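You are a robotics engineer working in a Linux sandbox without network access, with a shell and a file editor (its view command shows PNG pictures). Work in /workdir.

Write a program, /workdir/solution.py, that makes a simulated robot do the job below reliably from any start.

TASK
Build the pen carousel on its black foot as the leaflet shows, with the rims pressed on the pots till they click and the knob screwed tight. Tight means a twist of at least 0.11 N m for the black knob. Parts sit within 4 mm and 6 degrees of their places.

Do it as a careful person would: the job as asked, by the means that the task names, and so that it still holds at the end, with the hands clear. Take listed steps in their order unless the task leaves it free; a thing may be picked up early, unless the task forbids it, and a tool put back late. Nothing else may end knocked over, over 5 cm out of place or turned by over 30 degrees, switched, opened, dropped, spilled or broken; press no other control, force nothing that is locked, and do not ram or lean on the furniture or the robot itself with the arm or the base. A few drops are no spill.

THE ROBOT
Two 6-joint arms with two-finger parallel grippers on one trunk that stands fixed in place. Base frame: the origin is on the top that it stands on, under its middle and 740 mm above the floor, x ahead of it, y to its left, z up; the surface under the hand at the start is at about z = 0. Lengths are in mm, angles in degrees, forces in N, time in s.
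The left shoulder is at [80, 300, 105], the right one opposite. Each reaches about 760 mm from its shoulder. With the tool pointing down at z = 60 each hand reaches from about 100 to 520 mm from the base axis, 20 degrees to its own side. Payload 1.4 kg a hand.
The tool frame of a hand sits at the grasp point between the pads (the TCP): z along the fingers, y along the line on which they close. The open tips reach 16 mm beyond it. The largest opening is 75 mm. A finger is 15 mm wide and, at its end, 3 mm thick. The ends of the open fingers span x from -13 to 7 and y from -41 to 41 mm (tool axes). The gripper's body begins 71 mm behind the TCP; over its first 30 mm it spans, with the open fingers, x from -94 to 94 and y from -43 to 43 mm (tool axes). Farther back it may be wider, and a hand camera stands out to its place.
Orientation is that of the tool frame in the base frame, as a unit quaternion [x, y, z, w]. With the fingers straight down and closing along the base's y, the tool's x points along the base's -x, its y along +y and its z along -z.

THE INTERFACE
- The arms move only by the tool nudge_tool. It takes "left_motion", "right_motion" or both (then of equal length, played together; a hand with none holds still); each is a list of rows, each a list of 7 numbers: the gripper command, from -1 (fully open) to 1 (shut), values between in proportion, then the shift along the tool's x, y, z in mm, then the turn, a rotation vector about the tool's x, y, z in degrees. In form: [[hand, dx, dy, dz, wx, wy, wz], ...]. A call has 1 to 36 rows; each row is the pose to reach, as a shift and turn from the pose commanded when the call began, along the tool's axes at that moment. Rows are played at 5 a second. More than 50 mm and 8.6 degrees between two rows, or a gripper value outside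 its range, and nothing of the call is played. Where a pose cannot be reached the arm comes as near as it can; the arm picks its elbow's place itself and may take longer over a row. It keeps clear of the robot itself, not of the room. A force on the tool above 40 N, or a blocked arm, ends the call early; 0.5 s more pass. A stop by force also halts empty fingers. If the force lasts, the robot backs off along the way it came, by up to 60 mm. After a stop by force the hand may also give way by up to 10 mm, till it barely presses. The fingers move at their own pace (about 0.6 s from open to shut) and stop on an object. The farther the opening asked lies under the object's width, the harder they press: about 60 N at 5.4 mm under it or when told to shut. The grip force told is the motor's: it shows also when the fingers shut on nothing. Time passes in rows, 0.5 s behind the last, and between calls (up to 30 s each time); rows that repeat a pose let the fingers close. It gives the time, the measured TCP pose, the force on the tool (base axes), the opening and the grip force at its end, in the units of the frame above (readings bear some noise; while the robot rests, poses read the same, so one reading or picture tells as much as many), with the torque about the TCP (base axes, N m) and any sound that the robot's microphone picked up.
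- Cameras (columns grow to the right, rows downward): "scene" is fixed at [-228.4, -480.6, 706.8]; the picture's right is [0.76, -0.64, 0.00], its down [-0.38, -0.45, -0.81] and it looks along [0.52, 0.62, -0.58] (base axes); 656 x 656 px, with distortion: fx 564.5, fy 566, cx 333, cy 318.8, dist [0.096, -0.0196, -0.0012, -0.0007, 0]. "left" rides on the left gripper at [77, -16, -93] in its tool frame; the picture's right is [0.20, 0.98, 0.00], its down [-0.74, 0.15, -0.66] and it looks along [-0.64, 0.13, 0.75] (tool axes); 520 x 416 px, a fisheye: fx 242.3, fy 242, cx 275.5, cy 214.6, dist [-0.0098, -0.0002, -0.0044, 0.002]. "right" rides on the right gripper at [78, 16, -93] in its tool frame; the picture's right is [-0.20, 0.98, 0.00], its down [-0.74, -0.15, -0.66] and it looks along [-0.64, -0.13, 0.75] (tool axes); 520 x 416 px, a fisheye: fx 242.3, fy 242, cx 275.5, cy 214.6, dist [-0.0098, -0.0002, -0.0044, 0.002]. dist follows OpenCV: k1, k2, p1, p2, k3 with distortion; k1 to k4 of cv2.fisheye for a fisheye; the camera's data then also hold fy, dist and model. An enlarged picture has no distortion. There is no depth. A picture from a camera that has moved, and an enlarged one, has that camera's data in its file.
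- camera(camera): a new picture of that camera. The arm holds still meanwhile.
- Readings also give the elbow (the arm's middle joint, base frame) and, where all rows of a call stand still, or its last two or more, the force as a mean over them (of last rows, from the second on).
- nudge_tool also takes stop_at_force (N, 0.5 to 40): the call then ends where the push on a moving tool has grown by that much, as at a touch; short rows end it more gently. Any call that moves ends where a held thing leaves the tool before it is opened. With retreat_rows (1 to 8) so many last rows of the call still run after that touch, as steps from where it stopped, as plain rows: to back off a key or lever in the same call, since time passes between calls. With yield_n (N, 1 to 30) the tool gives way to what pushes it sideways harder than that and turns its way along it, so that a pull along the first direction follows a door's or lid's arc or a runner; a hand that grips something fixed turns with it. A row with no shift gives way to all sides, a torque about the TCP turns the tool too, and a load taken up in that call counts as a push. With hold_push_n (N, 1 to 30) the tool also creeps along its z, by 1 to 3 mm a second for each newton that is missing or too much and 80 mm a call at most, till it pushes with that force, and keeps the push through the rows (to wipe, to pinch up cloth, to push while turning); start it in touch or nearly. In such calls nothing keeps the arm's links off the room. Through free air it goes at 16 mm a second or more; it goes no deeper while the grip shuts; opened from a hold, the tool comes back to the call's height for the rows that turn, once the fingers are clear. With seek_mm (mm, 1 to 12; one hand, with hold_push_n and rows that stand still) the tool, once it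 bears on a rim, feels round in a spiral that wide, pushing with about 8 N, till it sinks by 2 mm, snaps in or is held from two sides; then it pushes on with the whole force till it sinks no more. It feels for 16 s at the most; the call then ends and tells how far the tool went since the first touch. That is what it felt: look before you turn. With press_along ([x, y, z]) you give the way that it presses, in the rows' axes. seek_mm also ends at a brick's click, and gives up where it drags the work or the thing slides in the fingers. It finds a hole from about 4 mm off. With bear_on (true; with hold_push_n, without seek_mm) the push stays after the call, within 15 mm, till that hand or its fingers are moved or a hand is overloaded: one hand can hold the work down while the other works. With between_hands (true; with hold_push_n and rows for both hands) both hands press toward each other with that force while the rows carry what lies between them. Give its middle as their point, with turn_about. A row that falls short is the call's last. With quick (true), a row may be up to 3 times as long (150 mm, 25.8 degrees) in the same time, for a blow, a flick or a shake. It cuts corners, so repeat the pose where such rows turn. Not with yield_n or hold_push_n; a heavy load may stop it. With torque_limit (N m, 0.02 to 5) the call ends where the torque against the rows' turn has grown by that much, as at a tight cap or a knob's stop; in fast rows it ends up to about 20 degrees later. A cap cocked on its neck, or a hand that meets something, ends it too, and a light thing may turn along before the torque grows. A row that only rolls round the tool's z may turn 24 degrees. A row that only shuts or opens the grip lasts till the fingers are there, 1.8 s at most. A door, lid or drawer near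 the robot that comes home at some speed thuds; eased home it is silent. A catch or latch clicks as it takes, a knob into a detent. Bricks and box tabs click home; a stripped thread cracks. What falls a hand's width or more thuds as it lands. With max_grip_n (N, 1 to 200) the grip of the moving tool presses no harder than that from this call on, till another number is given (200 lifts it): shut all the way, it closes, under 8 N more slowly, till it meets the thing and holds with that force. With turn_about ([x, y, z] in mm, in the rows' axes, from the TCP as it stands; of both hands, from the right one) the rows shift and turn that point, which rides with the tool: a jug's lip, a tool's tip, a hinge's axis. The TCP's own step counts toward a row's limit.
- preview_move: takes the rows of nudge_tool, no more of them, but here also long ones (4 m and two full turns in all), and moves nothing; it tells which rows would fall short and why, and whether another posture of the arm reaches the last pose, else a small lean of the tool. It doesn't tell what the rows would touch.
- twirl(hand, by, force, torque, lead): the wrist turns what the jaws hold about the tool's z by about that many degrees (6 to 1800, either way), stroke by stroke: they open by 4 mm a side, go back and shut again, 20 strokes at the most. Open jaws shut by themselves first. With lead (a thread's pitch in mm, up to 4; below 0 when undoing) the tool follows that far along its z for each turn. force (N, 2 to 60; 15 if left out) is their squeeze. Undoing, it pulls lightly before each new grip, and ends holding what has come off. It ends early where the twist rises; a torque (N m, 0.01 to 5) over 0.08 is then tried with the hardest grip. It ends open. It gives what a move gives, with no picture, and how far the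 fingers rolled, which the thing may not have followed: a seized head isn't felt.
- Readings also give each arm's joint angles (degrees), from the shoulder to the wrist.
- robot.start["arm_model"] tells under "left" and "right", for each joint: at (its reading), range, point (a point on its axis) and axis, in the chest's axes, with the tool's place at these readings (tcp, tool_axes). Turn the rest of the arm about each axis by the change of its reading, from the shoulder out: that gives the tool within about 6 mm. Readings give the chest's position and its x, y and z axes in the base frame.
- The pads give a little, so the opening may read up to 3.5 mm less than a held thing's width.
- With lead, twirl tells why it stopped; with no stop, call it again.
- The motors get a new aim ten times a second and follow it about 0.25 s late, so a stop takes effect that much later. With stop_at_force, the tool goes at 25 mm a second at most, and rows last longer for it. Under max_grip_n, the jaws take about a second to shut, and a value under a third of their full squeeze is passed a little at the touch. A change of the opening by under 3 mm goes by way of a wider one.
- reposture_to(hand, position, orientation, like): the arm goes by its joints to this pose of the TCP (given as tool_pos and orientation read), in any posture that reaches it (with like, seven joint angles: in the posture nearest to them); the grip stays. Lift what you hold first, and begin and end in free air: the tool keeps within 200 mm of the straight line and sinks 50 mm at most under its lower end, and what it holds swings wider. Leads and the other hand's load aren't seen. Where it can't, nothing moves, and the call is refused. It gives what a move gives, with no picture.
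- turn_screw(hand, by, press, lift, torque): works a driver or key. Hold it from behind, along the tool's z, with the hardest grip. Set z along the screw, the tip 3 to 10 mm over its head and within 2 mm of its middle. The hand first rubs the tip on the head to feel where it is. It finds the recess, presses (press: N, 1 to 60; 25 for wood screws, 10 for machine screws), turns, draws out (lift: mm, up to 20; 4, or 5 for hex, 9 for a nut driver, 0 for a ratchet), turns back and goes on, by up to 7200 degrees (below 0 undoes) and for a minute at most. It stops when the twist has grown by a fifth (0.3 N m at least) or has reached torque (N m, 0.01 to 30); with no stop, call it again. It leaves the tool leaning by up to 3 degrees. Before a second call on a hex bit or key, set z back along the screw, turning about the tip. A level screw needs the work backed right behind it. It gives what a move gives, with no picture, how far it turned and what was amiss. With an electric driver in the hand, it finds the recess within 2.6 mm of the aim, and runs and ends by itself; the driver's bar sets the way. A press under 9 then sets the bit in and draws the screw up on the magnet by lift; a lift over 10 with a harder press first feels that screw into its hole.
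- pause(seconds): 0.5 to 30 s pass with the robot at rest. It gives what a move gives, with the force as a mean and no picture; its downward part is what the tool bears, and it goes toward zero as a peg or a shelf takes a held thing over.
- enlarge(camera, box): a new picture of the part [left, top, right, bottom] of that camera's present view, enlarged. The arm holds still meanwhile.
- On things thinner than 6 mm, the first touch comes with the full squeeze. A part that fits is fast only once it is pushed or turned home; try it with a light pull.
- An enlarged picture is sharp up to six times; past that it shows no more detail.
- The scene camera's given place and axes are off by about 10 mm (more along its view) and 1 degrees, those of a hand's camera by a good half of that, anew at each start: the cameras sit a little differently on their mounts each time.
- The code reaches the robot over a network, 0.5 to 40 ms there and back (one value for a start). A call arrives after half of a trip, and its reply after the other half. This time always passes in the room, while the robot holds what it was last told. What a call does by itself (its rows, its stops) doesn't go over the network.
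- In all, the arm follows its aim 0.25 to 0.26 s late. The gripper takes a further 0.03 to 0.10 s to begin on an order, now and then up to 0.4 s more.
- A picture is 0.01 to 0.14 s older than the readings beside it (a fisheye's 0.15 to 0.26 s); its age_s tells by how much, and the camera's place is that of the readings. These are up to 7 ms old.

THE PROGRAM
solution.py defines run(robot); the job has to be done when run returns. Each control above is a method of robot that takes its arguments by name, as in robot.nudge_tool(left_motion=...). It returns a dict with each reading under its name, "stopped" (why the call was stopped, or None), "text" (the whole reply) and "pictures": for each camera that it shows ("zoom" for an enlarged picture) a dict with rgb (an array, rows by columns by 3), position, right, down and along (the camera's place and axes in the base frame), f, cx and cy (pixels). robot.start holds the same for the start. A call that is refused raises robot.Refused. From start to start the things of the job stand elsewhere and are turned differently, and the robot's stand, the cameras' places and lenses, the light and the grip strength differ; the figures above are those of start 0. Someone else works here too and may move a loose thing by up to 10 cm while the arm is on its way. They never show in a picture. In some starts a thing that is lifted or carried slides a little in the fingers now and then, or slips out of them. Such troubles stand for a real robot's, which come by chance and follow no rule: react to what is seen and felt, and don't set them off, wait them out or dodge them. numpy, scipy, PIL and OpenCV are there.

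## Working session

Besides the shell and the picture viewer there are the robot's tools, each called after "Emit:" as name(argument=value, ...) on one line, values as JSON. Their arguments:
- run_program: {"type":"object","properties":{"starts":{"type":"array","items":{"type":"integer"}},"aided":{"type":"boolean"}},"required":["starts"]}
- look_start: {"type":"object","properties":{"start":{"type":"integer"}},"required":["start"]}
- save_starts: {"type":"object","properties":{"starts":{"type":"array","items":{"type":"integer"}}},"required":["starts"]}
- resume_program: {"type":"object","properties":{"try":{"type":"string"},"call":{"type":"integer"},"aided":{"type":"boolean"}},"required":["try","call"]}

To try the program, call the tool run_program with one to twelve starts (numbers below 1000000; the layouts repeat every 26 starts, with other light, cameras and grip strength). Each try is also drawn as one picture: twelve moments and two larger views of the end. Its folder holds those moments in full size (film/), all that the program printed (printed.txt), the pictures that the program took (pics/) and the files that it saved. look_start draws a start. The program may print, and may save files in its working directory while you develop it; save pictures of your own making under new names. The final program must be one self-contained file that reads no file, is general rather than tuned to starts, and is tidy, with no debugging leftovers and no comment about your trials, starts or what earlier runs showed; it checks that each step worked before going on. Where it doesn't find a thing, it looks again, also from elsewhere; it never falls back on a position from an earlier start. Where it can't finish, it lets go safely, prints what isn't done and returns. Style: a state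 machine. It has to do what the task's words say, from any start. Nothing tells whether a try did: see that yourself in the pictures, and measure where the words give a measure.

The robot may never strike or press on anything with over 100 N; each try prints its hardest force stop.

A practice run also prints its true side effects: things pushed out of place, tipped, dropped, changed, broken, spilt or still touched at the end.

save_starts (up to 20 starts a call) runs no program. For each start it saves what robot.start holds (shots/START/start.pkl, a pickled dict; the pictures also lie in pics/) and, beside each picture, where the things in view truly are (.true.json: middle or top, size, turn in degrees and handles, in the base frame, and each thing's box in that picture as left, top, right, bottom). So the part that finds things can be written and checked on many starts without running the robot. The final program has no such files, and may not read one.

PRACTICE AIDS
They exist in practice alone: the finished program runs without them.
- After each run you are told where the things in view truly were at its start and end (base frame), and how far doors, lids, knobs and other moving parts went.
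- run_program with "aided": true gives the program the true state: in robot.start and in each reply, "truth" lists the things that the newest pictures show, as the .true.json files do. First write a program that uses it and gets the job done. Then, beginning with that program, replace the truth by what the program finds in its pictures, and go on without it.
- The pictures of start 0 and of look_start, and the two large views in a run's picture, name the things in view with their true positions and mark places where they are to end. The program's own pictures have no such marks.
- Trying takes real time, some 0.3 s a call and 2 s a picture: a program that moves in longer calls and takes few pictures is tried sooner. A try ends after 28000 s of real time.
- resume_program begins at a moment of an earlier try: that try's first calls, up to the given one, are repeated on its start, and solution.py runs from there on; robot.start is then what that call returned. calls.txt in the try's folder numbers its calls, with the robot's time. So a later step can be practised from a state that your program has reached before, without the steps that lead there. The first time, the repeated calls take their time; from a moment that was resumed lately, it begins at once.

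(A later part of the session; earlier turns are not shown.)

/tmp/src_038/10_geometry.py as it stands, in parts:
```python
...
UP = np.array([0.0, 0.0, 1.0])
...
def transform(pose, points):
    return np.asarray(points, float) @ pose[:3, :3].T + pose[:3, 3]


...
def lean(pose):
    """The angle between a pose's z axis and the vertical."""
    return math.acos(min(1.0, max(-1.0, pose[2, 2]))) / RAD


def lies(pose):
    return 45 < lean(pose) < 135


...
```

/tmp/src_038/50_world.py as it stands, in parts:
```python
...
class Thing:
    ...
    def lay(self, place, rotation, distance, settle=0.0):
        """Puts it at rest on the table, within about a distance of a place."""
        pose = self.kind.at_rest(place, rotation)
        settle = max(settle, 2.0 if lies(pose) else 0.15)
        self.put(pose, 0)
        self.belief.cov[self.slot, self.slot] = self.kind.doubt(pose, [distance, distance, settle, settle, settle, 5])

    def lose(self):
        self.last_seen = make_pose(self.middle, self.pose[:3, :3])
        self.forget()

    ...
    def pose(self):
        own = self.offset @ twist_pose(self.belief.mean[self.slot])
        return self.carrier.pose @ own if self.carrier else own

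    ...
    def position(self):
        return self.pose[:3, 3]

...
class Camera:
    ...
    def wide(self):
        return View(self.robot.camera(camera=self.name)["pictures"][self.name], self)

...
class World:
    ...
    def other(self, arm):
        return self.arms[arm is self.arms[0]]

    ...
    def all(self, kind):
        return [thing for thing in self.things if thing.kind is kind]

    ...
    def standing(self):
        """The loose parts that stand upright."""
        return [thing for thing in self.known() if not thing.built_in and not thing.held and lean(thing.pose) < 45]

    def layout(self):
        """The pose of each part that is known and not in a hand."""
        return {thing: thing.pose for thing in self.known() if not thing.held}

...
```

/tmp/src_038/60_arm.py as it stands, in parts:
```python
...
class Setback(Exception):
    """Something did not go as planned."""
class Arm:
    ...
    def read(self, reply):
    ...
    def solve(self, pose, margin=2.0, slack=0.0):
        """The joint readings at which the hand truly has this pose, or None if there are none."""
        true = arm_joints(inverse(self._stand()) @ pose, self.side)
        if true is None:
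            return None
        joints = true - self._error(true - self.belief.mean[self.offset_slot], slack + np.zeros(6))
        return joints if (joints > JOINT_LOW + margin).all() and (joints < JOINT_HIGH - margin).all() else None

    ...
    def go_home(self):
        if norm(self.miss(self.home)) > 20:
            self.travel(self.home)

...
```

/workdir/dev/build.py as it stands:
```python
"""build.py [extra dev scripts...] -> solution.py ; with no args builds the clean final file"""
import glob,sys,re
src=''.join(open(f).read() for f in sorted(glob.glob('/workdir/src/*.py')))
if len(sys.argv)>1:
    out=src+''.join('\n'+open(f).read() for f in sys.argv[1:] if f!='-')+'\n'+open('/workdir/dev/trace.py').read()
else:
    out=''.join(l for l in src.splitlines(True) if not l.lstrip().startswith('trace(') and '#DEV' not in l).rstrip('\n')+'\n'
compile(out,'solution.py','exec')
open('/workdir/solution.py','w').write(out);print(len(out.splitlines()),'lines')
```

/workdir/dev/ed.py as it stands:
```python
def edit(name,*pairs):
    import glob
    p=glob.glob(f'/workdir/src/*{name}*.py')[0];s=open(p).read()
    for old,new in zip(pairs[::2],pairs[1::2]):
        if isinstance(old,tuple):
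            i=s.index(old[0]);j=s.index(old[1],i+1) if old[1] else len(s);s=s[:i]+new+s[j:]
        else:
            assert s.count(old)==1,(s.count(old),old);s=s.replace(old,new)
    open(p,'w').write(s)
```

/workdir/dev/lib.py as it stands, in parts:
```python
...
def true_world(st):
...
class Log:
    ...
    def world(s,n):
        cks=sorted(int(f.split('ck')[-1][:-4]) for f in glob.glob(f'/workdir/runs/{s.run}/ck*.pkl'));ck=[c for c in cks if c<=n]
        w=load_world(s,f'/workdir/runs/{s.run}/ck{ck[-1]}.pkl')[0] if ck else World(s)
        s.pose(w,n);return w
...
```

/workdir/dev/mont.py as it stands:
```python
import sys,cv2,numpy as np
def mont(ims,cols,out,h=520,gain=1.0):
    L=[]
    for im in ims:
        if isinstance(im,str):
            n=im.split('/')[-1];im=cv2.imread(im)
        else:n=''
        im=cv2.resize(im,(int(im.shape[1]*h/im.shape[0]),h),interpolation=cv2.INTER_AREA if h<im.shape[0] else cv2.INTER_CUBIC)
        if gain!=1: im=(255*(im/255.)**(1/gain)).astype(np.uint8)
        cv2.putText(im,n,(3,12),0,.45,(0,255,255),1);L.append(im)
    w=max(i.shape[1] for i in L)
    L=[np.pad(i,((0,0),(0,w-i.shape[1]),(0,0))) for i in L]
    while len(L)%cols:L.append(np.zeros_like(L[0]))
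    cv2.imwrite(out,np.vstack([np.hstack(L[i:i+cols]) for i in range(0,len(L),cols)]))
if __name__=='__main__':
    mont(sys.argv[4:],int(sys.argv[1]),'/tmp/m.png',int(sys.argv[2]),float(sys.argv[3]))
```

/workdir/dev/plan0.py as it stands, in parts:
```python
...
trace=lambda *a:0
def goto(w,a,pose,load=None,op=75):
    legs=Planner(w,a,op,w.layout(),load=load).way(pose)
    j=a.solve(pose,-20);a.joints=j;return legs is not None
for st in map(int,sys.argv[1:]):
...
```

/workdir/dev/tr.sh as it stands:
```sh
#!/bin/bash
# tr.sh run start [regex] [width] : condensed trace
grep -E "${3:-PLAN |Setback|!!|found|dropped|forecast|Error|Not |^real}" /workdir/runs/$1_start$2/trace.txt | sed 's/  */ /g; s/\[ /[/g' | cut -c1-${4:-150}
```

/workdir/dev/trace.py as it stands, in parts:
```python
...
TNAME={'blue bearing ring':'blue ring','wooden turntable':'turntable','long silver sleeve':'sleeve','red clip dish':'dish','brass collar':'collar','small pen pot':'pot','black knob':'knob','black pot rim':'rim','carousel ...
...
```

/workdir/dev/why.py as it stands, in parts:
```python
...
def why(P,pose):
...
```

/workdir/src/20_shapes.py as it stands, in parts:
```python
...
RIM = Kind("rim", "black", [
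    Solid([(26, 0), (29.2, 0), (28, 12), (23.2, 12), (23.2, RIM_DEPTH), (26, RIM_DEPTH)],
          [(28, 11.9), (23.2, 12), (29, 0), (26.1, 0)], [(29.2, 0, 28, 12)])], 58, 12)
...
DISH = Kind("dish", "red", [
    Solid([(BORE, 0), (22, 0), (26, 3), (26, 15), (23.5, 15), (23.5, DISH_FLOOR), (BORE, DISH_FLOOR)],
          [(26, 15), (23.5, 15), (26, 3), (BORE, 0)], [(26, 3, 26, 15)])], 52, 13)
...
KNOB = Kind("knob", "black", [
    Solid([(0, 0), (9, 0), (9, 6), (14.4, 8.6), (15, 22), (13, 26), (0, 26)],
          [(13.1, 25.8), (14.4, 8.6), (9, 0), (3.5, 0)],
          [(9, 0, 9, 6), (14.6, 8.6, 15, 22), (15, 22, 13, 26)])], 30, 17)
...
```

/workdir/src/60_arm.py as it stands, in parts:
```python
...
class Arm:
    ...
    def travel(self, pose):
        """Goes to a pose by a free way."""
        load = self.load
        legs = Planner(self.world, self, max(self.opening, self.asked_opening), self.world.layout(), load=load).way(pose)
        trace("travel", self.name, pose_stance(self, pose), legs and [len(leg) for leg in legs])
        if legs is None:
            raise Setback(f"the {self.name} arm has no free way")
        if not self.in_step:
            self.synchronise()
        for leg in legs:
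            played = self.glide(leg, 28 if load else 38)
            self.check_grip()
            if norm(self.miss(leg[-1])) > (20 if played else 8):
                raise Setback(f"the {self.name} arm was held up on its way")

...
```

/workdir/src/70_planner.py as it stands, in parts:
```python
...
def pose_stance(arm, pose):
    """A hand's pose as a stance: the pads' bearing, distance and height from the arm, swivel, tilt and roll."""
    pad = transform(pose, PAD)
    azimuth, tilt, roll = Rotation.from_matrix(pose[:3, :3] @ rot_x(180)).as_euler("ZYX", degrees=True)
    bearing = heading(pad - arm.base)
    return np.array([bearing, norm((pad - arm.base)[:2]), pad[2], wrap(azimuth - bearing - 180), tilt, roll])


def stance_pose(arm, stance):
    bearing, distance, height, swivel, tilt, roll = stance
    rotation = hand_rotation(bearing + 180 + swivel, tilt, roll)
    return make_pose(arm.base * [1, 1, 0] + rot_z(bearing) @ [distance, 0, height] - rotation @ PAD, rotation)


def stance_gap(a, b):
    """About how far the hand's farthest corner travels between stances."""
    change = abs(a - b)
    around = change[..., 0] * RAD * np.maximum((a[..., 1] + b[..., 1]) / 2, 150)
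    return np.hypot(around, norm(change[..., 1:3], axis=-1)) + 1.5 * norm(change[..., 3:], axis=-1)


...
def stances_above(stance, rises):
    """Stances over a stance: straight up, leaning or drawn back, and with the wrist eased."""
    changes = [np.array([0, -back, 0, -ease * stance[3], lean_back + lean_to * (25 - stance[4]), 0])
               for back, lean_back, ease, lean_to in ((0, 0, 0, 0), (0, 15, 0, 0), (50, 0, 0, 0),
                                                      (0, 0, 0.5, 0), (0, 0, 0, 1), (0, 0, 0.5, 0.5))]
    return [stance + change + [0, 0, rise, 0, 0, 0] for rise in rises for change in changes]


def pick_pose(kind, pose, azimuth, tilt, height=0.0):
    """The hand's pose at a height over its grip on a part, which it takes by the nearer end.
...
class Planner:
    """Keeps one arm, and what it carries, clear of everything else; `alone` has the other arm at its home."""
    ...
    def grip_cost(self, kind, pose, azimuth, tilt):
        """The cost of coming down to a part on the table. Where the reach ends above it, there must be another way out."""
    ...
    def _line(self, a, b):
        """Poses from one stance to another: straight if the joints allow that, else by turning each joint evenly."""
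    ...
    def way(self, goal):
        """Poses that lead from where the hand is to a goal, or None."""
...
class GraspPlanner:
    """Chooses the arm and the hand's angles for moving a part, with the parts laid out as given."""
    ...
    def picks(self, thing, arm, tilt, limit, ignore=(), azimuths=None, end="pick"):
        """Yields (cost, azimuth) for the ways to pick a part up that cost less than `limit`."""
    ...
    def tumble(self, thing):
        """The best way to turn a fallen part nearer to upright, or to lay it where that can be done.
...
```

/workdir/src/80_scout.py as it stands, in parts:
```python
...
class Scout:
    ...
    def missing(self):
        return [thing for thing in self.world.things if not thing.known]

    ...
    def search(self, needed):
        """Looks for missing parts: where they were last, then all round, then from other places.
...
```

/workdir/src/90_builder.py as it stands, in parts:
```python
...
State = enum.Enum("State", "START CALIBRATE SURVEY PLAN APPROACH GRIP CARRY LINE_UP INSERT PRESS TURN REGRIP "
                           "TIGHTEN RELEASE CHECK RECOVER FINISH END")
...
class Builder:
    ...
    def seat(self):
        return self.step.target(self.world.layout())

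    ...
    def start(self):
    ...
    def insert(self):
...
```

Emit:
resume_program(try="038_start88", call=406, aided=true)

```text
start 88: the program ran to its end; ended at 662 s after 89 calls; force stops 0; side effects: none; picture: runs/039_start88/film.png
truly, at the start (base frame, mm): blue bearing ring middle [324.0, 382.0, 6.0], turned -121.0 degrees; wooden turntable middle [631.0, 446.0, 19.0], turned -138.0 degrees; long silver sleeve middle [683.0, 326.0, 31.0], turned 9.0 degrees; red clip dish middle [559.0, 185.0, 8.0], turned -138.0 degrees; brass collar middle [737.0, 363.0, 13.0], turned 130.0 degrees; small pen pot middle [394.0, 428.0, 43.0], turned 67.0 degrees; small pen pot middle [334.0, 261.0, 43.0], turned 46.0 degrees; small pen pot middle [400.0, 198.0, 43.0], turned 132.0 degrees; black knob middle [499.0, 80.0, 13.0], turned 127.0 degrees; black pot rim middle [216.0, 334.0, 6.0], turned 123.0 degrees; black pot rim middle [416.0, 60.0, 6.0], turned 47.0 degrees; black pot rim middle [481.0, 155.0, 6.0], turned -143.0 degrees; carousel foot middle [509.0, 297.0, 84.0], turned -135.0 degrees; leaflet middle [343.0, -336.0, 133.0], turned -135.0 degrees; grey felt pad middle [296.0, 83.0, 7.0], turned -135.0 degrees; round magnet middle [205.0, 120.0, 6.0], turned 45.0 degrees
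truly, at the end (base frame, mm): wooden turntable middle [510.0, 297.0, 47.0], turned -141.0 degrees; long silver sleeve middle [339.0, 145.0, 31.0], turned -36.0 degrees; red clip dish middle [482.0, 446.0, 8.0], turned -124.0 degrees; brass collar middle [287.0, 219.0, 13.0], turned 114.0 degrees; small pen pot middle [455.0, 289.0, 77.0], turned 51.0 degrees; small pen pot middle [545.0, 253.0, 77.0], turned 102.0 degrees; small pen pot middle [530.0, 349.0, 77.0], turned 98.0 degrees; black knob middle [499.0, 80.0, 13.0], turned 127.0 degrees; black pot rim middle [216.0, 334.0, 6.0], turned 123.0 degrees; black pot rim middle [455.0, 289.0, 117.0], turned 129.0 degrees; black pot rim middle [530.0, 349.0, 117.0], turned -128.0 degrees; leaflet middle [343.0, -336.0, 133.0], turned -135.0 degrees; white sole plate middle [322.0, -95.0, 9.0], turned -135.0 degrees; yellow foam core middle [265.0, -39.0, 7.0], turned -135.0 degrees; eraser shell middle [209.0, 18.0, 10.0], turned -135.0 degrees; round magnet middle [205.0, 120.0, 6.0], turned 45.0 degrees
      truth collar 287 219 13 tilt 0 yaw 114 z 0 26 err 16.3 -0.1 -0.2 lean 0.2 
      truth knob 499 80 13 tilt 0 yaw 127 z 0 26 err 15.7 -2.7 -0.5 lean 0.2 
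real 129 cpu 13 calls 495 t 661.4
```

```bash
cd /workdir && dev/tr.sh 039 88 "PLAN |Setback|!!|found|dropped|STATE|truth rim|flip" 170
```

```text
#409 t=0 STATE PLAN
 #412 t=0 found rim [424.74 328.14 3.79] 5 83
 #413 t=0 flip rim scene 1 0 1
 #413 t=0 flip rim scene -1 180 3
 #414 t=0 flip rim right 1 0 64
 #414 t=0 flip rim right -1 180 79
 #415 t=0 flip rim left 1 0 43
 #415 t=0 flip rim left -1 180 63
 #417 t=0 PLAN rim [425.3 326.97] -> [377.84 394.21 43.76] left 51 150 75 0.0 -65 inf 12.3
#417 t=0 STATE APPROACH
 #424 t=577 flip rim left 1 180 65
 #424 t=577 flip rim left -1 0 52
 #425 t=577 flip rim right 1 180 74
 #425 t=577 flip rim right -1 0 54
 #426 t=577 flip rim scene 1 180 1
 #426 t=577 flip rim scene -1 0 1
#426 t=577 STATE GRIP
#431 t=586 STATE CARRY
 truth rim 400 336 38 tilt 158 yaw -99 z 18 57 err 18.9 -2.9 -0.9 lean 179.9 
#435 t=598 STATE LINE_UP
 truth rim 356 397 84 tilt 43 yaw 150 z 53 115 err 19.4 -0.7 -0.3 lean 43.4 
 truth rim 356 397 84 tilt 43 yaw 150 z 53 115 err 19.4 -0.7 -0.3 lean 43.4 
#438 t=598 STATE INSERT
#439 t=600 STATE RELEASE
#441 t=604 STATE CHECK
 truth rim 344 344 6 tilt 0 yaw 144 z 0 12 err 34.2 33.2 -9.7 lean 10.0 
#449 t=612 STATE PLAN
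 #449 t=612 PLAN rim [377.74 376.3 ] -> [472.21 286.04 111.68] left 15 195 180 0 None 0.0 0.4
#449 t=612 STATE APPROACH
 #458 t=620 flip rim scene 1 0 70
 #458 t=620 flip rim scene -1 180 28
 #459 t=620 flip rim right 1 0 76
 #459 t=620 flip rim right -1 180 83
 #460 t=620 flip rim left 1 0 77
 #460 t=620 flip rim left -1 180 49
#461 t=623 STATE GRIP
#465 t=630 STATE CARRY
 truth rim 344 344 38 tilt 0 yaw 144 z 32 45 err 17.9 -1.0 0.5 lean 0.0 
#469 t=638 STATE LINE_UP
 truth rim 457 288 138 tilt 0 yaw 129 z 132 144 err 17.8 -1.3 0.6 lean 0.3 
 truth rim 454 289 130 tilt 1 yaw 129 z 123 137 err 17.5 -1.2 0.8 lean 0.8 
#479 t=646 STATE INSERT
 truth rim 454 289 119 tilt 1 yaw 129 z 112 125 err 17.6 -1.5 0.6 lean 0.3 
#482 t=648 STATE PRESS
 !! call 484 None ['heard: snap']
#485 t=652 STATE RELEASE
#487 t=656 STATE CHECK
 truth rim 455 289 117 tilt 0 yaw 129 z 111 123 err 17.4 -1.6 0.5 lean 0.3 
#488 t=656 STATE PLAN
#488 t=656 STATE FINISH
 truth rim 530 349 117 tilt 0 yaw -128 z 111 123 err 19.7 -1.7 0.2 lean 0.4 
 truth rim 455 289 117 tilt 0 yaw 129 z 111 123 err 18.3 -0.7 1.1 lean 0.4 
 truth rim 216 334 6 tilt 0 yaw 123 z 0 12 err 17.7 0.6 0.1 lean 0.1 
```

```bash
cd /workdir && python3 - <<'EOF'
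import sys; sys.path.insert(0,'/workdir/dev')
from ed import edit
edit('builder',"""            thing.lay(transform(pose, thing.kind.middle), pose[:3, :3], 10 if lies(pose) else 3)
""","""            toppled = transform(pose, thing.kind.middle - 1.4 * thing.kind.radius * thing.kind.flat * UP)
            thing.lay(toppled, pose[:3, :3], 12 if 25 < lean(pose) < 155 else 3)
""")
EOF
cat > dev/x10.py <<'EOF'
class Dropper(Builder):
    def __init__(s,robot):
        super().__init__(robot);s.rng=np.random.default_rng(int(abs(np.sum(robot.start['left_tool_pos']))*10)+1)
        s.todo=[RIM,DISH,RIM];s.dropping=False;s.tries=0
    def plan(s):
        w=s.world;s.tries+=1;s.arm=None
        if s.tries<6 and s.scout.missing():s.scout.search(needed=s.tries<3)
        if not w.foot.known:return State.END if s.tries>3 else State.PLAN
        w.foot.built_in=True;now=GraspPlanner(w,w.layout());g=None;s.dropping=False
        for t,p in now.layout.items():
            if lean(p)>45 and s.tries<6 and g is None:
                g=now.tumble(t)
                if g.cost==math.inf:print('TEST no tumble',t.kind.name);g=None
        if g is None:
            w.scene.wide()
            print('TEST result tries',s.tries,'missing',[t.kind.name for t in s.scout.missing()],'fallen',[t.kind.name for t,p in now.layout.items() if lean(p)>45],'true',[(TNAME[x['name']],x['tilt']) for x in ALL.values() if x['tilt']>10])
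            s.tries=s.setbacks=0
            while g is None:
                if not s.todo:return State.END
                k=s.todo.pop();ts=[t for t in w.standing() if t.kind is k and t.last_seen is None]
                for i in s.rng.permutation(len(ts)):
                    g=now.tumble(ts[i])
                    if g.cost<math.inf and g.tilt!=g.new_tilt:break
                    g=None
            s.dropping=True
        s.grasp=g;s.arm,s.thing,s.step,s.retries=g.arm,g.thing,g.step,0
        trace("PLAN","DROP" if s.dropping else "TUMBLE",g.thing.kind.name,g.thing.middle,round(lean(g.thing.pose)),"->",s.seat(),g.arm.name,g.tilt,g.pick_azimuth,g.place_azimuth,g.new_tilt,round(g.cost,1))
        w.other(s.arm).go_home();return State.APPROACH
    def check(s):
        if not s.dropping:return super().check()
        s.dropping=False;s.world.scene.wide();s.arm.camera.wide();print('TEST dropped',s.thing.kind.name,s.thing.middle,[(TNAME[x['name']],x['centre'],x['tilt']) for x in ALL.values() if x['tilt']>10])
        s.thing.lay(s.thing.middle,np.eye(3),3);s.thing.lose()
        raise Setback('let fall')
ALL={}
def run(robot):
    note=robot.note
    def note2(r):
        note(r)
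        for n in {x['name'] for x in r.get('truth') or [] if x['name'] in TNAME and r.get('pictures')}:
            ALL[n]=max((x for x in r['truth'] if x['name']==n),key=lambda x:x['tilt'])
    robot.note=note2
    Dropper(robot).run()
EOF
python3 dev/build.py dev/x10.py
(python3 dev/plan0.py 0 1 2 3 4 5 6 7 8 9 10 11 12 > /tmp/p1.txt 2>&1 &) ; python3 dev/plan0.py 13 14 15 16 17 18 19 20 21 22 24 25 > /tmp/p2.txt 2>&1; cat /tmp/p1.txt /tmp/p2.txt
```

```text
2678 lines
Still running in the background as job /tmp/bash_jobs.1000/09915c09c63f (pid 10928).
```

```bash
cat /tmp/p1.txt /tmp/p2.txt | sed 's/  */ /g'
```

```text
0 [300. 220.] [-425. 518.]
 ASIDE-knob:l15/1.3/1.8 ring:l35/0.1/2.1 able:l35/0.1/1.5 pot:l20/0.0/0.4 pot:l30/0.0/0.2 pot:r35/0.0/0.4 rim:l10/0.0/0.2 rim:l10/0.0/0.3 rim:l30/0.1/1.3 eeve:l53/0.0/3.5 dish:l15/0.1/1.4 llar:l40/0.5/1.4 knob:l30~50/0.0/1.0 59s
1 [300. 120.] [-425. 425.]
 ring:l35/0.0/2.0 able:l35/0.2/1.9 pot:r30/0.0/0.3 pot:l20/0.1/0.5 pot:l35/0.0/0.3 rim:r20/0.0/0.4 rim:l30/0.0/1.0 rim:r35/0.3/2.8 eeve:r53/0.1/3.8 dish:l35/0.4/1.8 llar:l20/0.0/0.8 knob:l30~50/0.0/1.0 52s
2 [300. 120.] [-425. 425.]
 ASIDE-ring:l-12/0.3/3.1(14s) ASIDE-dish:l30/0.2/0.7 ring:l30/0.4/2.5(12s) able:l35/0.0/1.5 pot:l10/0.3/1.0 pot:l35/0.0/0.3 pot:r35/0.2/0.5 rim:l10/0.0/0.2 rim:l30/1.0/1.8 rim:l15/0.1/0.6 eeve:r53/0.0/3.8 dish:l25/0.0/1.2 llar:r35/0.4/1.3 knob:l35~50/0.4/1.5 89s
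3 [300. 220.] [-425. 518.]
 ring:l30/0.1/2.1 ASIDE-pot:l30/0.0/0.2 able:l35/0.0/1.4(8s) pot:r35/0.0/0.4 pot:l20/0.7/1.2 pot:l40/0.2/0.7 rim:l10/0.0/0.3 rim:l10/0.0/0.2 rim:l15/0.1/0.3 eeve:l53/0.0/3.5 dish:l35/0.5/1.9 llar:l40/1.0/1.8 knob:l20~50/0.6/2.2 58s
4 [509. 297.] [-425. 565.]
 ring:l30/0.0/2.1 ASIDE-pot:l30/0.0/0.3 ASIDE-eeve:l35/0.0/0.3 able:l45/0.3/2.1 pot:l30/0.0/0.3 pot:l25/0.0/2.2 pot:l30/0.0/0.6 rim:l15/0.9/1.5 rim:l30/0.1/1.2 rim:l25/0.0/0.9 eeve:l53/0.0/3.7 dish:l35/1.8/3.3 llar:l30/0.0/0.8 knob:l35~50/0.0/1.4 55s
5 [300. 120.] [-425. 425.]
 ASIDE-dish:l30/0.0/0.5 ring:l20/0.2/2.4(8s) able:l35/0.2/1.9 pot:r30/0.0/0.3 pot:l20/1.5/1.9 pot:l35/0.2/0.5 rim:l20/0.1/0.9 rim:l20/0.0/0.4 rim:r35/0.3/3.2 eeve:r53/0.0/3.8 dish:l25/0.0/1.2 llar:r40/0.0/1.0 knob:l30~50/0.0/1.1 66s
6 [300. 120.] [-425. 425.]
 ASIDE-ring:r35/4.2/4.6 ASIDE-dish:l30/0.0/0.4 ring:r35/0.0/2.1 able:l35/0.0/1.5 pot:l20/0.0/0.5 pot:l25/0.0/0.2 pot:r40/0.0/0.5 rim:l20/0.0/0.4 rim:l30/0.0/0.8 rim:r35/0.3/1.6 eeve:r57/0.6/4.3 dish:l35/0.9/2.3 llar:l30/0.2/0.8 knob:l30~50/0.0/1.0 68s
7 [300. 120.] [-425. 425.]
 ASIDE-ring:l35/3.2/4.2 ring:l30/0.7/2.7 able:l25/0.0/1.5 pot:l15/0.0/0.5 pot:l30/0.0/0.2 pot:r40/0.0/0.5 rim:l20/0.7/1.1 rim:l20/0.0/0.3 rim:r20/0.1/0.6 eeve:l53/0.3/3.9 dish:r35/0.4/1.9 llar:l40/0.3/1.2 knob:l30~50/0.0/1.0 63s
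8 [300. 120.] [-425. 425.]
 ASIDE-ring:l-12/3.4/6.1(11s) ASIDE-dish:l30/0.0/0.7 ring:l30/0.1/2.1(9s) able:l35/0.0/1.5 pot:r30/0.0/0.3 pot:l40/0.0/0.9(11s) pot:r40/0.1/0.8 rim:l10/0.2/0.4 rim:l10/0.0/0.3 rim:l25/0.0/0.5 eeve:r53/0.0/3.9 dish:l25/0.0/1.2 llar:l20/0.1/0.9 knob:l35~50/0.3/1.4 85s
9 [300. 120.] [-425. 425.]
 ring:l30/0.6/2.7 ASIDE-pot:l30/0.0/0.2 able:l30/0.2/2.0(12s) pot:r40/0.0/0.5 pot:l20/0.0/0.4 pot:l25/0.0/0.2 rim:r20/0.1/0.6 rim:l20/0.0/0.4 rim:l10/0.0/0.2 eeve:l30/0.1/3.7 dish:r35/0.1/1.6 llar:l40/0.3/1.2 knob:l30~50/0.0/1.1 63s
10 [509. 297.] [-425. 541.]
 ASIDE-dish:l30/0.1/1.8 ASIDE-eeve:l45/0.5/1.2!!way110(13s) ASIDE-llar:l53/3.6/6.8(14s) ring:l25/0.4/3.4 able:l40/0.0/1.6 pot:l25/0.0/1.8 pot:l45/0.0/1.3 pot:l30/0.0/0.3 rim:l30/0.3/1.6 rim:l30/0.0/1.4 rim:l25/1.4/2.0 eeve:l53/0.0/3.6 dish:l25/0.1/1.5 llar:l30/0.0/0.8 knob:l35~50/0.0/1.4 78s
13 [300. 120.] [-425. 425.]
 ring:r35/0.2/2.3 able:l30/0.0/1.5 pot:l20/0.0/0.4 pot:l25/0.0/0.2 pot:r35/0.1/0.5 rim:l15/0.0/0.3 rim:l30/0.0/0.8 rim:r15/0.0/0.6 eeve:r53/0.0/3.6 dish:l30/0.7/1.9 llar:r40/0.9/1.9 knob:r40~40/0.4/3.0 52s
14 [300. 120.] [-425. 425.]
 ASIDE-llar:l30/0.0/0.3 ring:l35/0.1/2.1 able:l35/0.0/1.5 pot:l20/0.0/0.5 pot:r62/0.0/3.1 pot:r30/0.0/0.3 rim:l15/0.0/0.3 rim:l25/0.0/0.5 rim:r20/0.6/1.1 eeve:r53/0.0/3.5 dish:l35/0.6/1.9 llar:l30/0.0/0.7 knob:l30~50/0.0/1.0 55s
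15 [250. 220.] [-425. 504.]
 ASIDE-llar:l0/1.0/2.5 ASIDE-knob:l-12/1.7/5.2(10s) ring:l35/0.2/2.2(10s) ASIDE-pot:l30/0.0/0.3 able:l35/0.1/1.6 pot:l20/0.5/0.8 pot:l25/0.0/0.3 pot:r30/0.0/0.3 rim:l10/0.0/0.2 rim:l30/2.0/2.9 rim:r35/0.1/1.5 eeve:l35/0.0/3.4 dish:l25/0.8/2.0 llar:l30/0.0/0.6 knob:l35~40/0.0/2.3 84s
16 [300. 120.] [-425. 425.]
 ring:l20/1.1/3.3 ASIDE-pot:l30/0.0/0.3 able:l35/0.0/1.5 pot:r30/0.0/0.3 pot:l20/0.0/0.6 pot:l25/0.0/0.2 rim:r20/0.1/0.6 rim:l10/0.2/0.4 rim:l30/0.2/1.0 eeve:l40/0.2/3.8 dish:l30/0.7/1.9 llar:l30/0.5/1.1 knob:l30~50/0.0/1.0 55s
17 [300. 120.] [-425. 425.]
 ring:r35/0.9/3.1 ASIDE-pot:l30/0.0/0.3 ASIDE-eeve:l30/0.4/0.7 able:l35/0.0/1.5 pot:l20/0.0/0.5 pot:l30/0.0/0.2 pot:r40/0.1/0.6 rim:l15/0.0/0.3 rim:l35/0.1/1.3 rim:r15/0.0/0.6 eeve:l30/0.0/3.5 dish:l30/0.7/1.9 llar:r35/0.0/0.9 knob:l30~50/0.2/1.3 65s
18 [300. 120.] [-425. 425.]
 ASIDE-eeve:l30/0.0/0.3 ring:l30/0.5/2.5 ASIDE-pot:l30/0.3/0.6 able:l35/0.0/1.5(9s) pot:l20/0.0/0.4 pot:l30/0.0/0.2 pot:r35/0.1/0.5 rim:l10/0.0/0.2 rim:l25/0.0/0.5 rim:r20/0.7/1.1 eeve:l25/0.2/3.8 dish:l35/0.6/1.9 llar:l40/0.3/1.2 knob:r40~40/0.2/2.8 62s
19 [300. 120.] [-425. 425.]
 ring:l35/1.8/3.8 able:l35/0.1/1.5 pot:l20/0.0/0.4 pot:r62/0.1/3.7 pot:r30/0.0/0.3 rim:l10/1.5/1.8 rim:l15/0.0/0.2 rim:r20/1.0/1.4 eeve:l53/0.0/3.5 dish:l25/0.0/1.2 llar:l40/2.6/3.5 knob:l30~50/0.1/1.2 58s
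20 [509. 297.] [-425. 597.]
 ASIDE-dish:l15/2.3/3.1 ring:l35/0.0/2.1 ASIDE-eeve:l30/0.0/0.2 able:l40/0.0/1.6 pot:l25/0.0/1.8 pot:l40/0.1/1.0 pot:l25/0.0/0.3 rim:l30/0.0/1.2 rim:l25/0.0/1.1 rim:l15/0.0/0.3 eeve:l35/0.0/3.7 dish:l25/0.0/1.3 llar:l40/0.7/1.7 knob:l35~50/0.0/1.4 47s
21 [509. 297.] [-425. 609.]
 ASIDE-ring:l10/0.4/1.2 ASIDE-dish:l51/3.2/7.0(9s) ring:l30/0.0/2.1 able:l35/0.0/1.6 pot:l35/0.0/0.4 pot:l25/0.0/2.4 pot:l35/0.0/0.5 rim:l20/0.0/0.6 rim:l30/0.2/1.4 rim:l25/0.1/0.9 eeve:l53/0.4/4.4 dish:l25/0.0/1.3 llar:l40/0.3/1.2 knob:l35~50/0.0/1.4 54s
22 [300. 220.] [-425. 533.]
 ring:l35/0.1/2.1(15s) able:l35/0.1/1.6(15s) pot:l20/0.0/0.4(14s) pot:l35/0.2/0.8(13s) pot:l45/0.0/0.6(18s) rim:l10/0.0/0.2(16s) rim:l10/0.0/0.4(16s) ASIDE-knob:l-12/4.8/7.6(15s) rim:l10/0.0/0.4 eeve:r55/0.0/4.2 dish:l25/0.0/1.2 llar:l40/0.4/1.2 knob:l30~50/0.1/1.1 145s
24 [300. 120.] [-425. 425.]
 ASIDE-dish:l30/0.6/1.3 ring:l35/0.6/2.6 able:l35/0.0/1.5 pot:l20/0.1/0.6 pot:l20/0.0/0.3 pot:r40/0.1/0.6 rim:l10/0.0/0.3 rim:l15/0.0/0.3 rim:r20/0.0/0.4 eeve:r53/0.0/3.4 dish:l20/0.0/1.2 llar:r35/0.0/0.9 knob:l30~50/0.3/1.4 54s
25 [509. 297.] [-425. 595.]
 ASIDE-eeve:l45/0.0/0.8 ASIDE-dish:l30/0.2/0.5 ring:l30/0.0/2.1 ASIDE-pot:l30/0.0/0.2 able:l35/0.0/1.5 pot:l25/0.0/2.1 pot:l30/0.0/0.6 pot:l30/0.0/0.3 rim:l30/0.0/1.1 rim:l25/0.2/1.2 rim:l25/0.1/0.7 eeve:l53/0.0/3.7 dish:l30/0.0/1.3 llar:l40/1.4/2.4 knob:l35~50/0.0/1.4 56s
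```

```bash
cd /workdir && tail -4 /tmp/p1.txt | sed 's/  */ /g'; cat dev/why.py; cat > /tmp/t2.py <<'EOF'
exec(open('/workdir/dev/lib.py').read())
exec(open('/workdir/dev/why.py').read())
trace=lambda *a:0
w=true_world(22);w.foot.built_in=True
k=w.all(KNOB)[0];print([(t.kind.name,t.position[:2]) for t in w.things])
G=GraspPlanner(w,w.layout())
for tilt in (-33,)+G.TILTS:
    for a in w.arms:
        p=sorted(G.picks(k,a,tilt,math.inf))
        if p:print(tilt,a.name,[(round(c,1),z) for c,z in p[:4]])
a=w.arms[0];P=Planner(w,a,KNOB.opening,w.layout(),(k,),alone=True)
for tilt in (-25,-12):
  for az in (180,195,210,225,240):
    print(tilt,az,[np.round(P.check(pick_pose(KNOB,k.pose,az,tilt,h)),1).tolist() for h in (0,16,32,100)],P.grip_cost(KNOB,k.pose,az,tilt))
EOF
python3 /tmp/t2.py
```

```text
9 [300. 120.] [-425. 425.]
 ring:l30/0.6/2.7 ASIDE-pot:l30/0.0/0.2 able:l30/0.2/2.0(12s) pot:r40/0.0/0.5 pot:l20/0.0/0.4 pot:l25/0.0/0.2 rim:r20/0.1/0.6 rim:l20/0.0/0.4 rim:l10/0.0/0.2 eeve:l30/0.1/3.7 dish:r35/0.1/1.6 llar:l40/0.3/1.2 knob:l30~50/0.0/1.1 63s
10 [509. 297.] [-425. 541.]
 ASIDE-dish:l30/0.1/1.8 ASIDE-eeve:l45/0.5/1.2!!way110(13s) ASIDE-llar:l53/3.6/6.8(14s) ring:l25/0.4/3.4 able:l40/0.0/1.6 pot:l25/0.0/1.8 pot:l45/0.0/1.3 pot:l30/0.0/0.3 rim:l30/0.3/1.6 rim:l30/0.0/1.4 rim:l25/1.4/2.0 eeve:l53/0.0/3.6 dish:l25/0.1/1.5 llar:l30/0.0/0.8 knob:l35~50/0.0/1.4 78s
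exec(open('/workdir/dev/lib.py').read())
def why(P,pose):
    a=P.arm;j=a.solve(pose)
    if j is None:
        j=a.solve(pose,-360)
        if j is None:return 'far'
        i=np.argmin(np.minimum(j-JOINT_LOW,JOINT_HIGH-j));return f'j{i}={j[i]:.0f}'
    hand,links=np.c_[transform(pose,P.hand[:,:3]),P.hand[:,3]],a.links(j);g=P._gaps(hand,P.columns);g[P.body]-=2
    _,y,_,r=np.vstack([hand,links]).T
    D=dict(h=g.min(),l=P._gaps(links[4:],P.columns).min()-5,f=floor_gap(pose,a.side),w=(np.minimum(y-P.sides[0],P.sides[1]-y)-r).min(),o=own_gap(j,a.side,P.opening))
    k=min(D,key=D.get);return f'{k}{D[k]:.0f}(e{j[2]:.0f})'
[('foot', array([300., 220.])), ('blue ring', array([446., 293.])), ('turntable', array([222., 438.])), ('pot', array([288.,  80.])), ('pot', array([ 70., 136.])), ('pot', array([507., -55.])), ('rim', array([177., -13.])), ('rim', array([391.,  -1.])), ('rim', array([373.,  96.])), ('sleeve', array([211., 154.])), ('dish', array([459.,  85.])), ('collar', array([443., 352.])), ('knob', array([138., 255.]))]
48 right [(6.0, 300)]
51 right [(5.9, 285), (6.4, 300)]
53 right [(5.5, 285), (6.4, 300)]
55 right [(5.4, 285)]
-25 180 [[-25.1, 1.0], [-23.4, 0.0], [-20.9, 0.0], [-99.0, 0.0]] inf
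-25 195 [[8.2, 1.0], [9.4, 0.0], [13.3, 0.0], [-99.0, 0.0]] inf
-25 210 [[12.5, 1.0], [12.2, 0.0], [12.0, 0.0], [-99.0, 0.0]] inf
-25 225 [[1.5, 1.0], [0.2, 0.0], [0.6, 0.0], [-99.0, 0.0]] inf
-25 240 [[-10.2, 1.0], [-11.1, 0.0], [-11.3, 0.0], [-99.0, 0.0]] inf
-12 180 [[-15.2, 0.0], [-13.9, 0.0], [-4.6, 0.0], [-99.0, 0.0]] inf
-12 195 [[5.8, 0.0], [8.1, 0.0], [12.6, 0.0], [-99.0, 0.0]] inf
-12 210 [[-2.6, 0.0], [-0.3, 0.0], [2.3, 0.0], [-99.0, 0.0]] inf
-12 225 [[-11.6, 0.0], [-10.3, 0.0], [-8.0, 0.0], [-99.0, 0.0]] inf
-12 240 [[-18.9, 0.0], [-18.4, 0.0], [-17.8, 0.0], [-99.0, 0.0]] inf
```

```bash
cd /workdir && cat >> /tmp/t2.py <<'EOF'
pose=pick_pose(KNOB,k.pose,210,-25,16);st=pose_stance(a,pose);print(st,a.solve(pose))
for n in stances_above(st,(100,))+[st+[0,50,100,0,0,0],st+[0,50,100,0,25,0],st+[0,80,100,0,25,0],st+[0,80,60,0,15,0]]:
    print(n,why(P,stance_pose(a,n)),[why(P,p) for p in P._line(st,n)] if a.solve(stance_pose(a,n)) is not None else '')
EOF
python3 /tmp/t2.py | tail -11 | cut -c1-330; ps aux | grep plan0 | head -3
```

```text
[-27.41  92.54  33.    57.41 -25.    -0.  ] [ -4.46  -6.44 139.81  69.45  79.5   23.41]
[-27.41  92.54 133.    57.41 -25.    -0.  ] j3=95 
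[-27.41  92.54 133.    57.41 -10.    -0.  ] j3=91 
[-27.41  42.54 133.    57.41 -25.    -0.  ] j3=99 
[-27.41  92.54 133.    28.7  -25.    -0.  ] j3=95 
[-27.41  92.54 133.    57.41  25.    -0.  ] j3=92 
[-27.41  92.54 133.    28.7    0.    -0.  ] j3=88 
[-27.41 142.54 133.    57.41 -25.    -0.  ] j3=92 
[-27.41 142.54 133.    57.41   0.    -0.  ] h30(e118) ['o12(e139)', 'o12(e138)', 'o13(e136)', 'o15(e135)', 'o17(e134)', 'o19(e133)', 'o22(e131)', 'o25(e130)', 'o28(e128)', 'o31(e127)', 'h30(e125)', 'h27(e123)', 'h26(e122)', 'h27(e120)', 'h30(e118)']
[-27.41 172.54 133.    57.41   0.    -0.  ] h13(e114) ['o13(e139)', 'o15(e137)', 'o18(e136)', 'o21(e135)', 'o24(e133)', 'o28(e132)', 'h32(e130)', 'h28(e129)', 'h24(e127)', 'h20(e126)', 'h16(e124)', 'h13(e123)', 'h9(e121)', 'h6(e119)', 'h7(e118)', 'h11(e116)', 'h13(e114)']
[-27.41 172.54  93.    57.41 -10.    -0.  ] h-7(e120) ['o15(e138)', 'o19(e137)', 'o23(e136)', 'o27(e134)', 'l27(e133)', 'l26(e131)', 'h23(e130)', 'h18(e128)', 'h13(e127)', 'h7(e125)', 'h2(e123)', 'h-2(e122)', 'h-7(e120)']
agent    11071  0.0  0.0   4320  2656 ?        S    11:12   0:00 grep plan0
```

```bash
cd /workdir && python3 - <<'EOF'
import sys; sys.path.insert(0,'/workdir/dev')
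from ed import edit
edit('70_planner',
('def stances_above(','def pick_pose('),
'''def stances_above(stance, rises):
    """Stances over a stance: straight up, leaning back, nearer or farther, and with the wrist eased."""
    swivel, tilt = -stance[3] / 2, (25 - stance[4]) / 2
    changes = [(0, 0, 0), (0, 0, 15), (-50, 0, 0), (50, 0, tilt), (0, swivel, 0), (0, 0, 2 * tilt), (0, swivel, tilt)]
    return [stance + [0, out, rise, turn, tip, 0] for rise in rises for out, turn, tip in changes]


''')
EOF
tail -4 /tmp/p1.txt | sed 's/  */ /g'
cat > /tmp/t3.py <<'EOF'
exec(open('/workdir/dev/why.py').read())
trace=lambda *a:0
src=open('/workdir/dev/plan0.py').read().split("\n",2)[2]
src=src.replace("""    j=a.solve(pose,-20);a.joints=j""","""    if legs is None:
        P=Planner(w,a,op,w.layout(),load=load)
        for p in (a.pose,pose):
            st=pose_stance(a,p);print('END',st,why(P,p))
            for n in stances_above(st,(30,100)):print('  ',n,why(P,stance_pose(a,n)),[why(P,q).split('(')[0] for q in P._line(st,n)] if a.solve(stance_pose(a,n)) is not None else '')
        sys.exit()
    j=a.solve(pose,-20);a.joints=j""")
exec(src)
EOF
python3 /tmp/t3.py 10 | cut -c1-220
```

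```text
10 [509. 297.] [-425. 541.]
 ASIDE-dish:l30/0.1/1.8 ASIDE-eeve:l45/0.5/1.2!!way110(13s) ASIDE-llar:l53/3.6/6.8(14s) ring:l25/0.4/3.4 able:l40/0.0/1.6 pot:l25/0.0/1.8 pot:l45/0.0/1.3 pot:l30/0.0/0.3 rim:l30/0.3/1.6 rim:l30/0.0/1.4 rim:l25/1.4/2.0 eeve:l53/0.0/3.6 dish:l25/0.1/1.5 llar:l30/0.0/0.8 knob:l35~50/0.0/1.4 78s
11 [300. 220.] [-425. 513.]
 ASIDE-dish:l30/0.0/0.3 ring:l35/0.5/2.5 able:l35/0.0/1.4 pot:l20/0.0/0.3 pot:l30/0.0/0.3 pot:l35/0.0/0.5(11s) rim:l10/0.0/0.2 rim:l10/0.0/0.3 rim:l30/0.1/1.2 eeve:l53/0.0/3.8 dish:l30/0.1/1.3 llar:r53/2.5/4.4 knob:l30~50/0.0/1.0 67s
10 [509. 297.] [-425.  541.]
END [  2.19 614.18  88.    12.81  45.     0.  ] h15(e50)
   [  2.19 614.18 118.    12.81  45.     0.  ] h15(e40) ['h15', 'h15', 'h15', 'h15']
   [  2.19 614.18 118.    12.81  60.     0.  ] h15(e77) ['h15', 'h14', 'h14', 'h14', 'h15', 'h15']
   [  2.19 564.18 118.    12.81  45.     0.  ] h2(e69) ['h9', 'h4', 'h1', 'h1', 'h3', 'h2']
   [  2.19 664.18 118.    12.81  35.     0.  ] far 
   [  2.19 614.18 118.     6.4   45.     0.  ] h3(e43) ['h12', 'h8', 'h5', 'h3']
   [  2.19 614.18 118.    12.81  25.     0.  ] far 
   [  2.19 614.18 118.     6.4   35.     0.  ] far 
   [  2.19 614.18 188.    12.81  45.     0.  ] far 
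   [  2.19 614.18 188.    12.81  60.     0.  ] h15(e61) ['h15', 'h15', 'h15', 'h14', 'h14', 'h14', 'h14', 'h14', 'h15', 'h15', 'h15', 'h15', 'h15']
   [  2.19 564.18 188.    12.81  45.     0.  ] h25(e46) ['h12', 'h9', 'h7', 'h4', 'h3', 'h1', 'h1', 'h1', 'h4', 'h10', 'h17', 'h25']
   [  2.19 664.18 188.    12.81  35.     0.  ] far 
   [  2.19 614.18 188.     6.4   45.     0.  ] far 
   [  2.19 614.18 188.    12.81  25.     0.  ] far 
   [  2.19 614.18 188.     6.4   35.     0.  ] far 
END [ 11.85 228.88  70.    18.15  45.    -0.  ] h28(e150)
   [ 11.85 228.88 100.    18.15  45.    -0.  ] o29(e144) ['o28', 'o28', 'o28', 'o29']
   [ 11.85 228.88 100.    18.15  60.    -0.  ] o30(e156) ['h27', 'h26', 'h27', 'o29', 'o30', 'o30']
   [ 11.85 178.88 100.    18.15  45.    -0.  ] o-7(e146) ['o22', 'o15', 'o8', 'o2', 'o-3', 'o-7']
   [ 11.85 278.88 100.    18.15  35.    -0.  ] h31(e129) ['h24', 'h21', 'h20', 'h20', 'h21', 'h24', 'h27', 'h31']
   [ 11.85 228.88 100.     9.08  45.    -0.  ] o12(e145) ['o25', 'o21', 'o17', 'o14', 'o12']
   [ 11.85 228.88 100.    18.15  25.    -0.  ] h39(e128) ['h29', 'h28', 'h28', 'h30', 'h32', 'h35', 'h39']
   [ 11.85 228.88 100.     9.08  35.    -0.  ] o23(e137) ['o26', 'o23', 'o21', 'o20', 'o21', 'o23']
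   [ 11.85 228.88 170.    18.15  45.    -0.  ] l51(e127) ['o28', 'o28', 'o28', 'o30', 'o32', 'o34', 'o38', 'o42', 'o47', 'l50', 'l51']
   [ 11.85 228.88 170.    18.15  60.    -0.  ] o37(e139) ['h28', 'o28', 'o27', 'o27', 'o27', 'o27', 'o28', 'o29', 'o30', 'o31', 'o33', 'o35', 'o37']
   [ 11.85 178.88 170.    18.15  45.    -0.  ] o33(e128) ['o25', 'o21', 'o18', 'o16', 'o15', 'o14', 'o15', 'o17', 'o20', 'o23', 'o28', 'o33']
   [ 11.85 278.88 170.    18.15  35.    -0.  ] h63(e113) ['h27', 'h28', 'h31', 'h36', 'h42', 'h49', 'h55', 'h55', 'h56', 'h57', 'h58', 'h60', 'h63']
   [ 11.85 228.88 170.     9.08  45.    -0.  ] o45(e128) ['o27', 'o25', 'o24', 'o23', 'o23', 'o24', 'o26', 'o29', 'o32', 'o36', 'o40', 'o45']
   [ 11.85 228.88 170.    18.15  25.    -0.  ] l70(e110) ['o29', 'o29', 'o30', 'o33', 'o36', 'o41', 'o46', 'o52', 'o58', 'o63', 'l65', 'l67', 'l69', 'l70']
   [ 11.85 228.88 170.     9.08  35.    -0.  ] l59(e119) ['o27', 'o25', 'o25', 'o25', 'o27', 'o29', 'o33', 'o37', 'o41', 'o47', 'o51', 'o55', 'l59']
```

```bash
cd /workdir && python3 - <<'EOF'
import sys; sys.path.insert(0,'/workdir/dev')
from ed import edit
edit('70_planner',
"""    changes = [(0, 0, 0), (0, 0, 15), (-50, 0, 0), (50, 0, tilt), (0, swivel, 0), (0, 0, 2 * tilt), (0, swivel, tilt)]
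""","""    changes = [(0, 0, 0), (0, 0, 15), (-50, 0, 0), (-50, 0, 15),
               (50, 0, tilt), (0, swivel, 0), (0, 0, 2 * tilt), (0, swivel, tilt)]
""",
('    def way(self, goal):','        costs = stance_gap(nodes[:, None]'),
'''    def way(self, goal):
        """Legs of poses that lead from where the hand is to a goal, a narrow way only if need be; or None."""
        ends = [pose_stance(self.arm, pose) for pose in (self.arm.pose, goal)]
        gaps = self.check(self.arm.pose, -90)[0], self.check(goal, 1)[0]
        if gaps[1] < 0:
            return None
        nodes = [node for end in ends for node in stances_above(end, (30, 65, 100, 170))]
        nodes += [np.array([bearing, distance, height, 0, tilt, 0])
                  for bearing in np.linspace(ends[0][0], ends[1][0], 3)
                  for distance in (200, 300, 420) for height, tilt in ((150, 25), (230, 35), (300, 50))]
        wide, narrow = (max(min(room, gaps[0] - 1, gaps[1] - 1), -5) for room in (12, self.NARROW))
        return self._route(ends, nodes, wide) or self._route(ends, nodes, min(narrow, wide - 1))

    def _route(self, ends, nodes, least):
        """The cheapest route over these stances that keeps a gap; a leg is checked only once it is needed."""
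        nodes = np.array(ends + [node for node in nodes if self.check(stance_pose(self.arm, node))[0] > least])
''',
"    CLUTTER = 22\n","    CLUTTER, NARROW = 22, 5\n",
"min(12, self.check(halfway)[0] - 1)","min(self.NARROW + 3, self.check(halfway)[0] - 1)")
EOF
(python3 dev/plan0.py 10 12 > /tmp/p1.txt 2>&1 &) ; python3 dev/plan0.py 22 15 > /tmp/p2.txt 2>&1; sleep 20; cat /tmp/p1.txt /tmp/p2.txt| sed 's/  */ /g'; python3 dev/build.py dev/x10.py
```

```text
10 [509. 297.] [-425. 541.]
 ASIDE-dish:l30/0.1/1.8(10s) ASIDE-eeve:l45/0.5/1.2(24s) ASIDE-llar:l53/3.6/6.8(20s) ring:l25/0.4/3.4 able:l40/0.0/1.6 pot:l25/0.0/1.8 pot:l45/0.0/1.3 pot:l30/0.0/0.3 rim:l30/0.3/1.6 rim:l30/0.0/1.4(10s) rim:l25/1.4/2.0 eeve:l53/0.0/3.6 dish:l25/0.1/1.5 llar:l30/0.0/0.8 knob:l35~50/0.0/1.4 111s
12 [509. 297.] [-425. 609.]
 ring:l35/0.1/2.2 able:l45/0.3/2.0 pot:l40/0.0/0.9 ASIDE-dish:l35/2.5/2.8 pot:l25/0.0/1.8 pot:l40/0.1/0.6 rim:l25/0.0/1.4 rim:l30/0.0/1.2 rim:l15/0.0/0.3 eeve:l35/0.0/3.7 dish:l30/0.0/1.3 llar:l30/0.0/0.8 knob:l35~50/0.0/1.4 55s
12 [509. 297.] [-425. 609.]
 ring:l35/0.1/2.2 able:l45/0.3/2.0 pot:l40/0.0/0.9 ASIDE-dish:l35/2.5/2.8 pot:l25/0.0/1.8 pot:l40/0.1/0.6 rim:l25/0.0/1.4 rim:l30/0.0/1.2 rim:l15/0.0/0.3 eeve:l35/0.0/3.7 dish:l30/0.0/1.3 llar:l30/0.0/0.8 knob:l35~50/0.0/1.4 61s
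22 [300. 220.] [-425. 533.]
 ASIDE-knob:l-12/3.5/6.5(21s) ring:l35/0.1/2.1(12s) able:l35/0.1/1.6 pot:l20/0.0/0.4 pot:l35/0.2/0.8 pot:l45/0.0/0.6(11s) rim:l10/0.0/0.2(9s) rim:l10/0.0/0.4(10s) rim:l10/0.0/0.4 eeve:r55/0.0/4.2 dish:l25/0.0/1.2 llar:l40/0.4/1.2 knob:l30~50/0.1/1.1 103s
15 [250. 220.] [-425. 504.]
 ASIDE-llar:l0/1.0/2.5 ASIDE-knob:l-12/1.7/5.2(10s) ring:l35/0.2/2.2(11s) ASIDE-pot:l30/0.0/0.3 able:l35/0.1/1.6 pot:l20/0.5/0.8 pot:l25/0.0/0.3(8s) pot:r30/0.0/0.3 rim:l10/0.0/0.2(9s) rim:l30/2.0/2.9(9s) rim:r35/0.1/1.5 eeve:l35/0.0/3.4 dish:l25/0.8/2.0 llar:l30/0.0/0.6 knob:l35~40/0.0/2.3 92s
2682 lines
```

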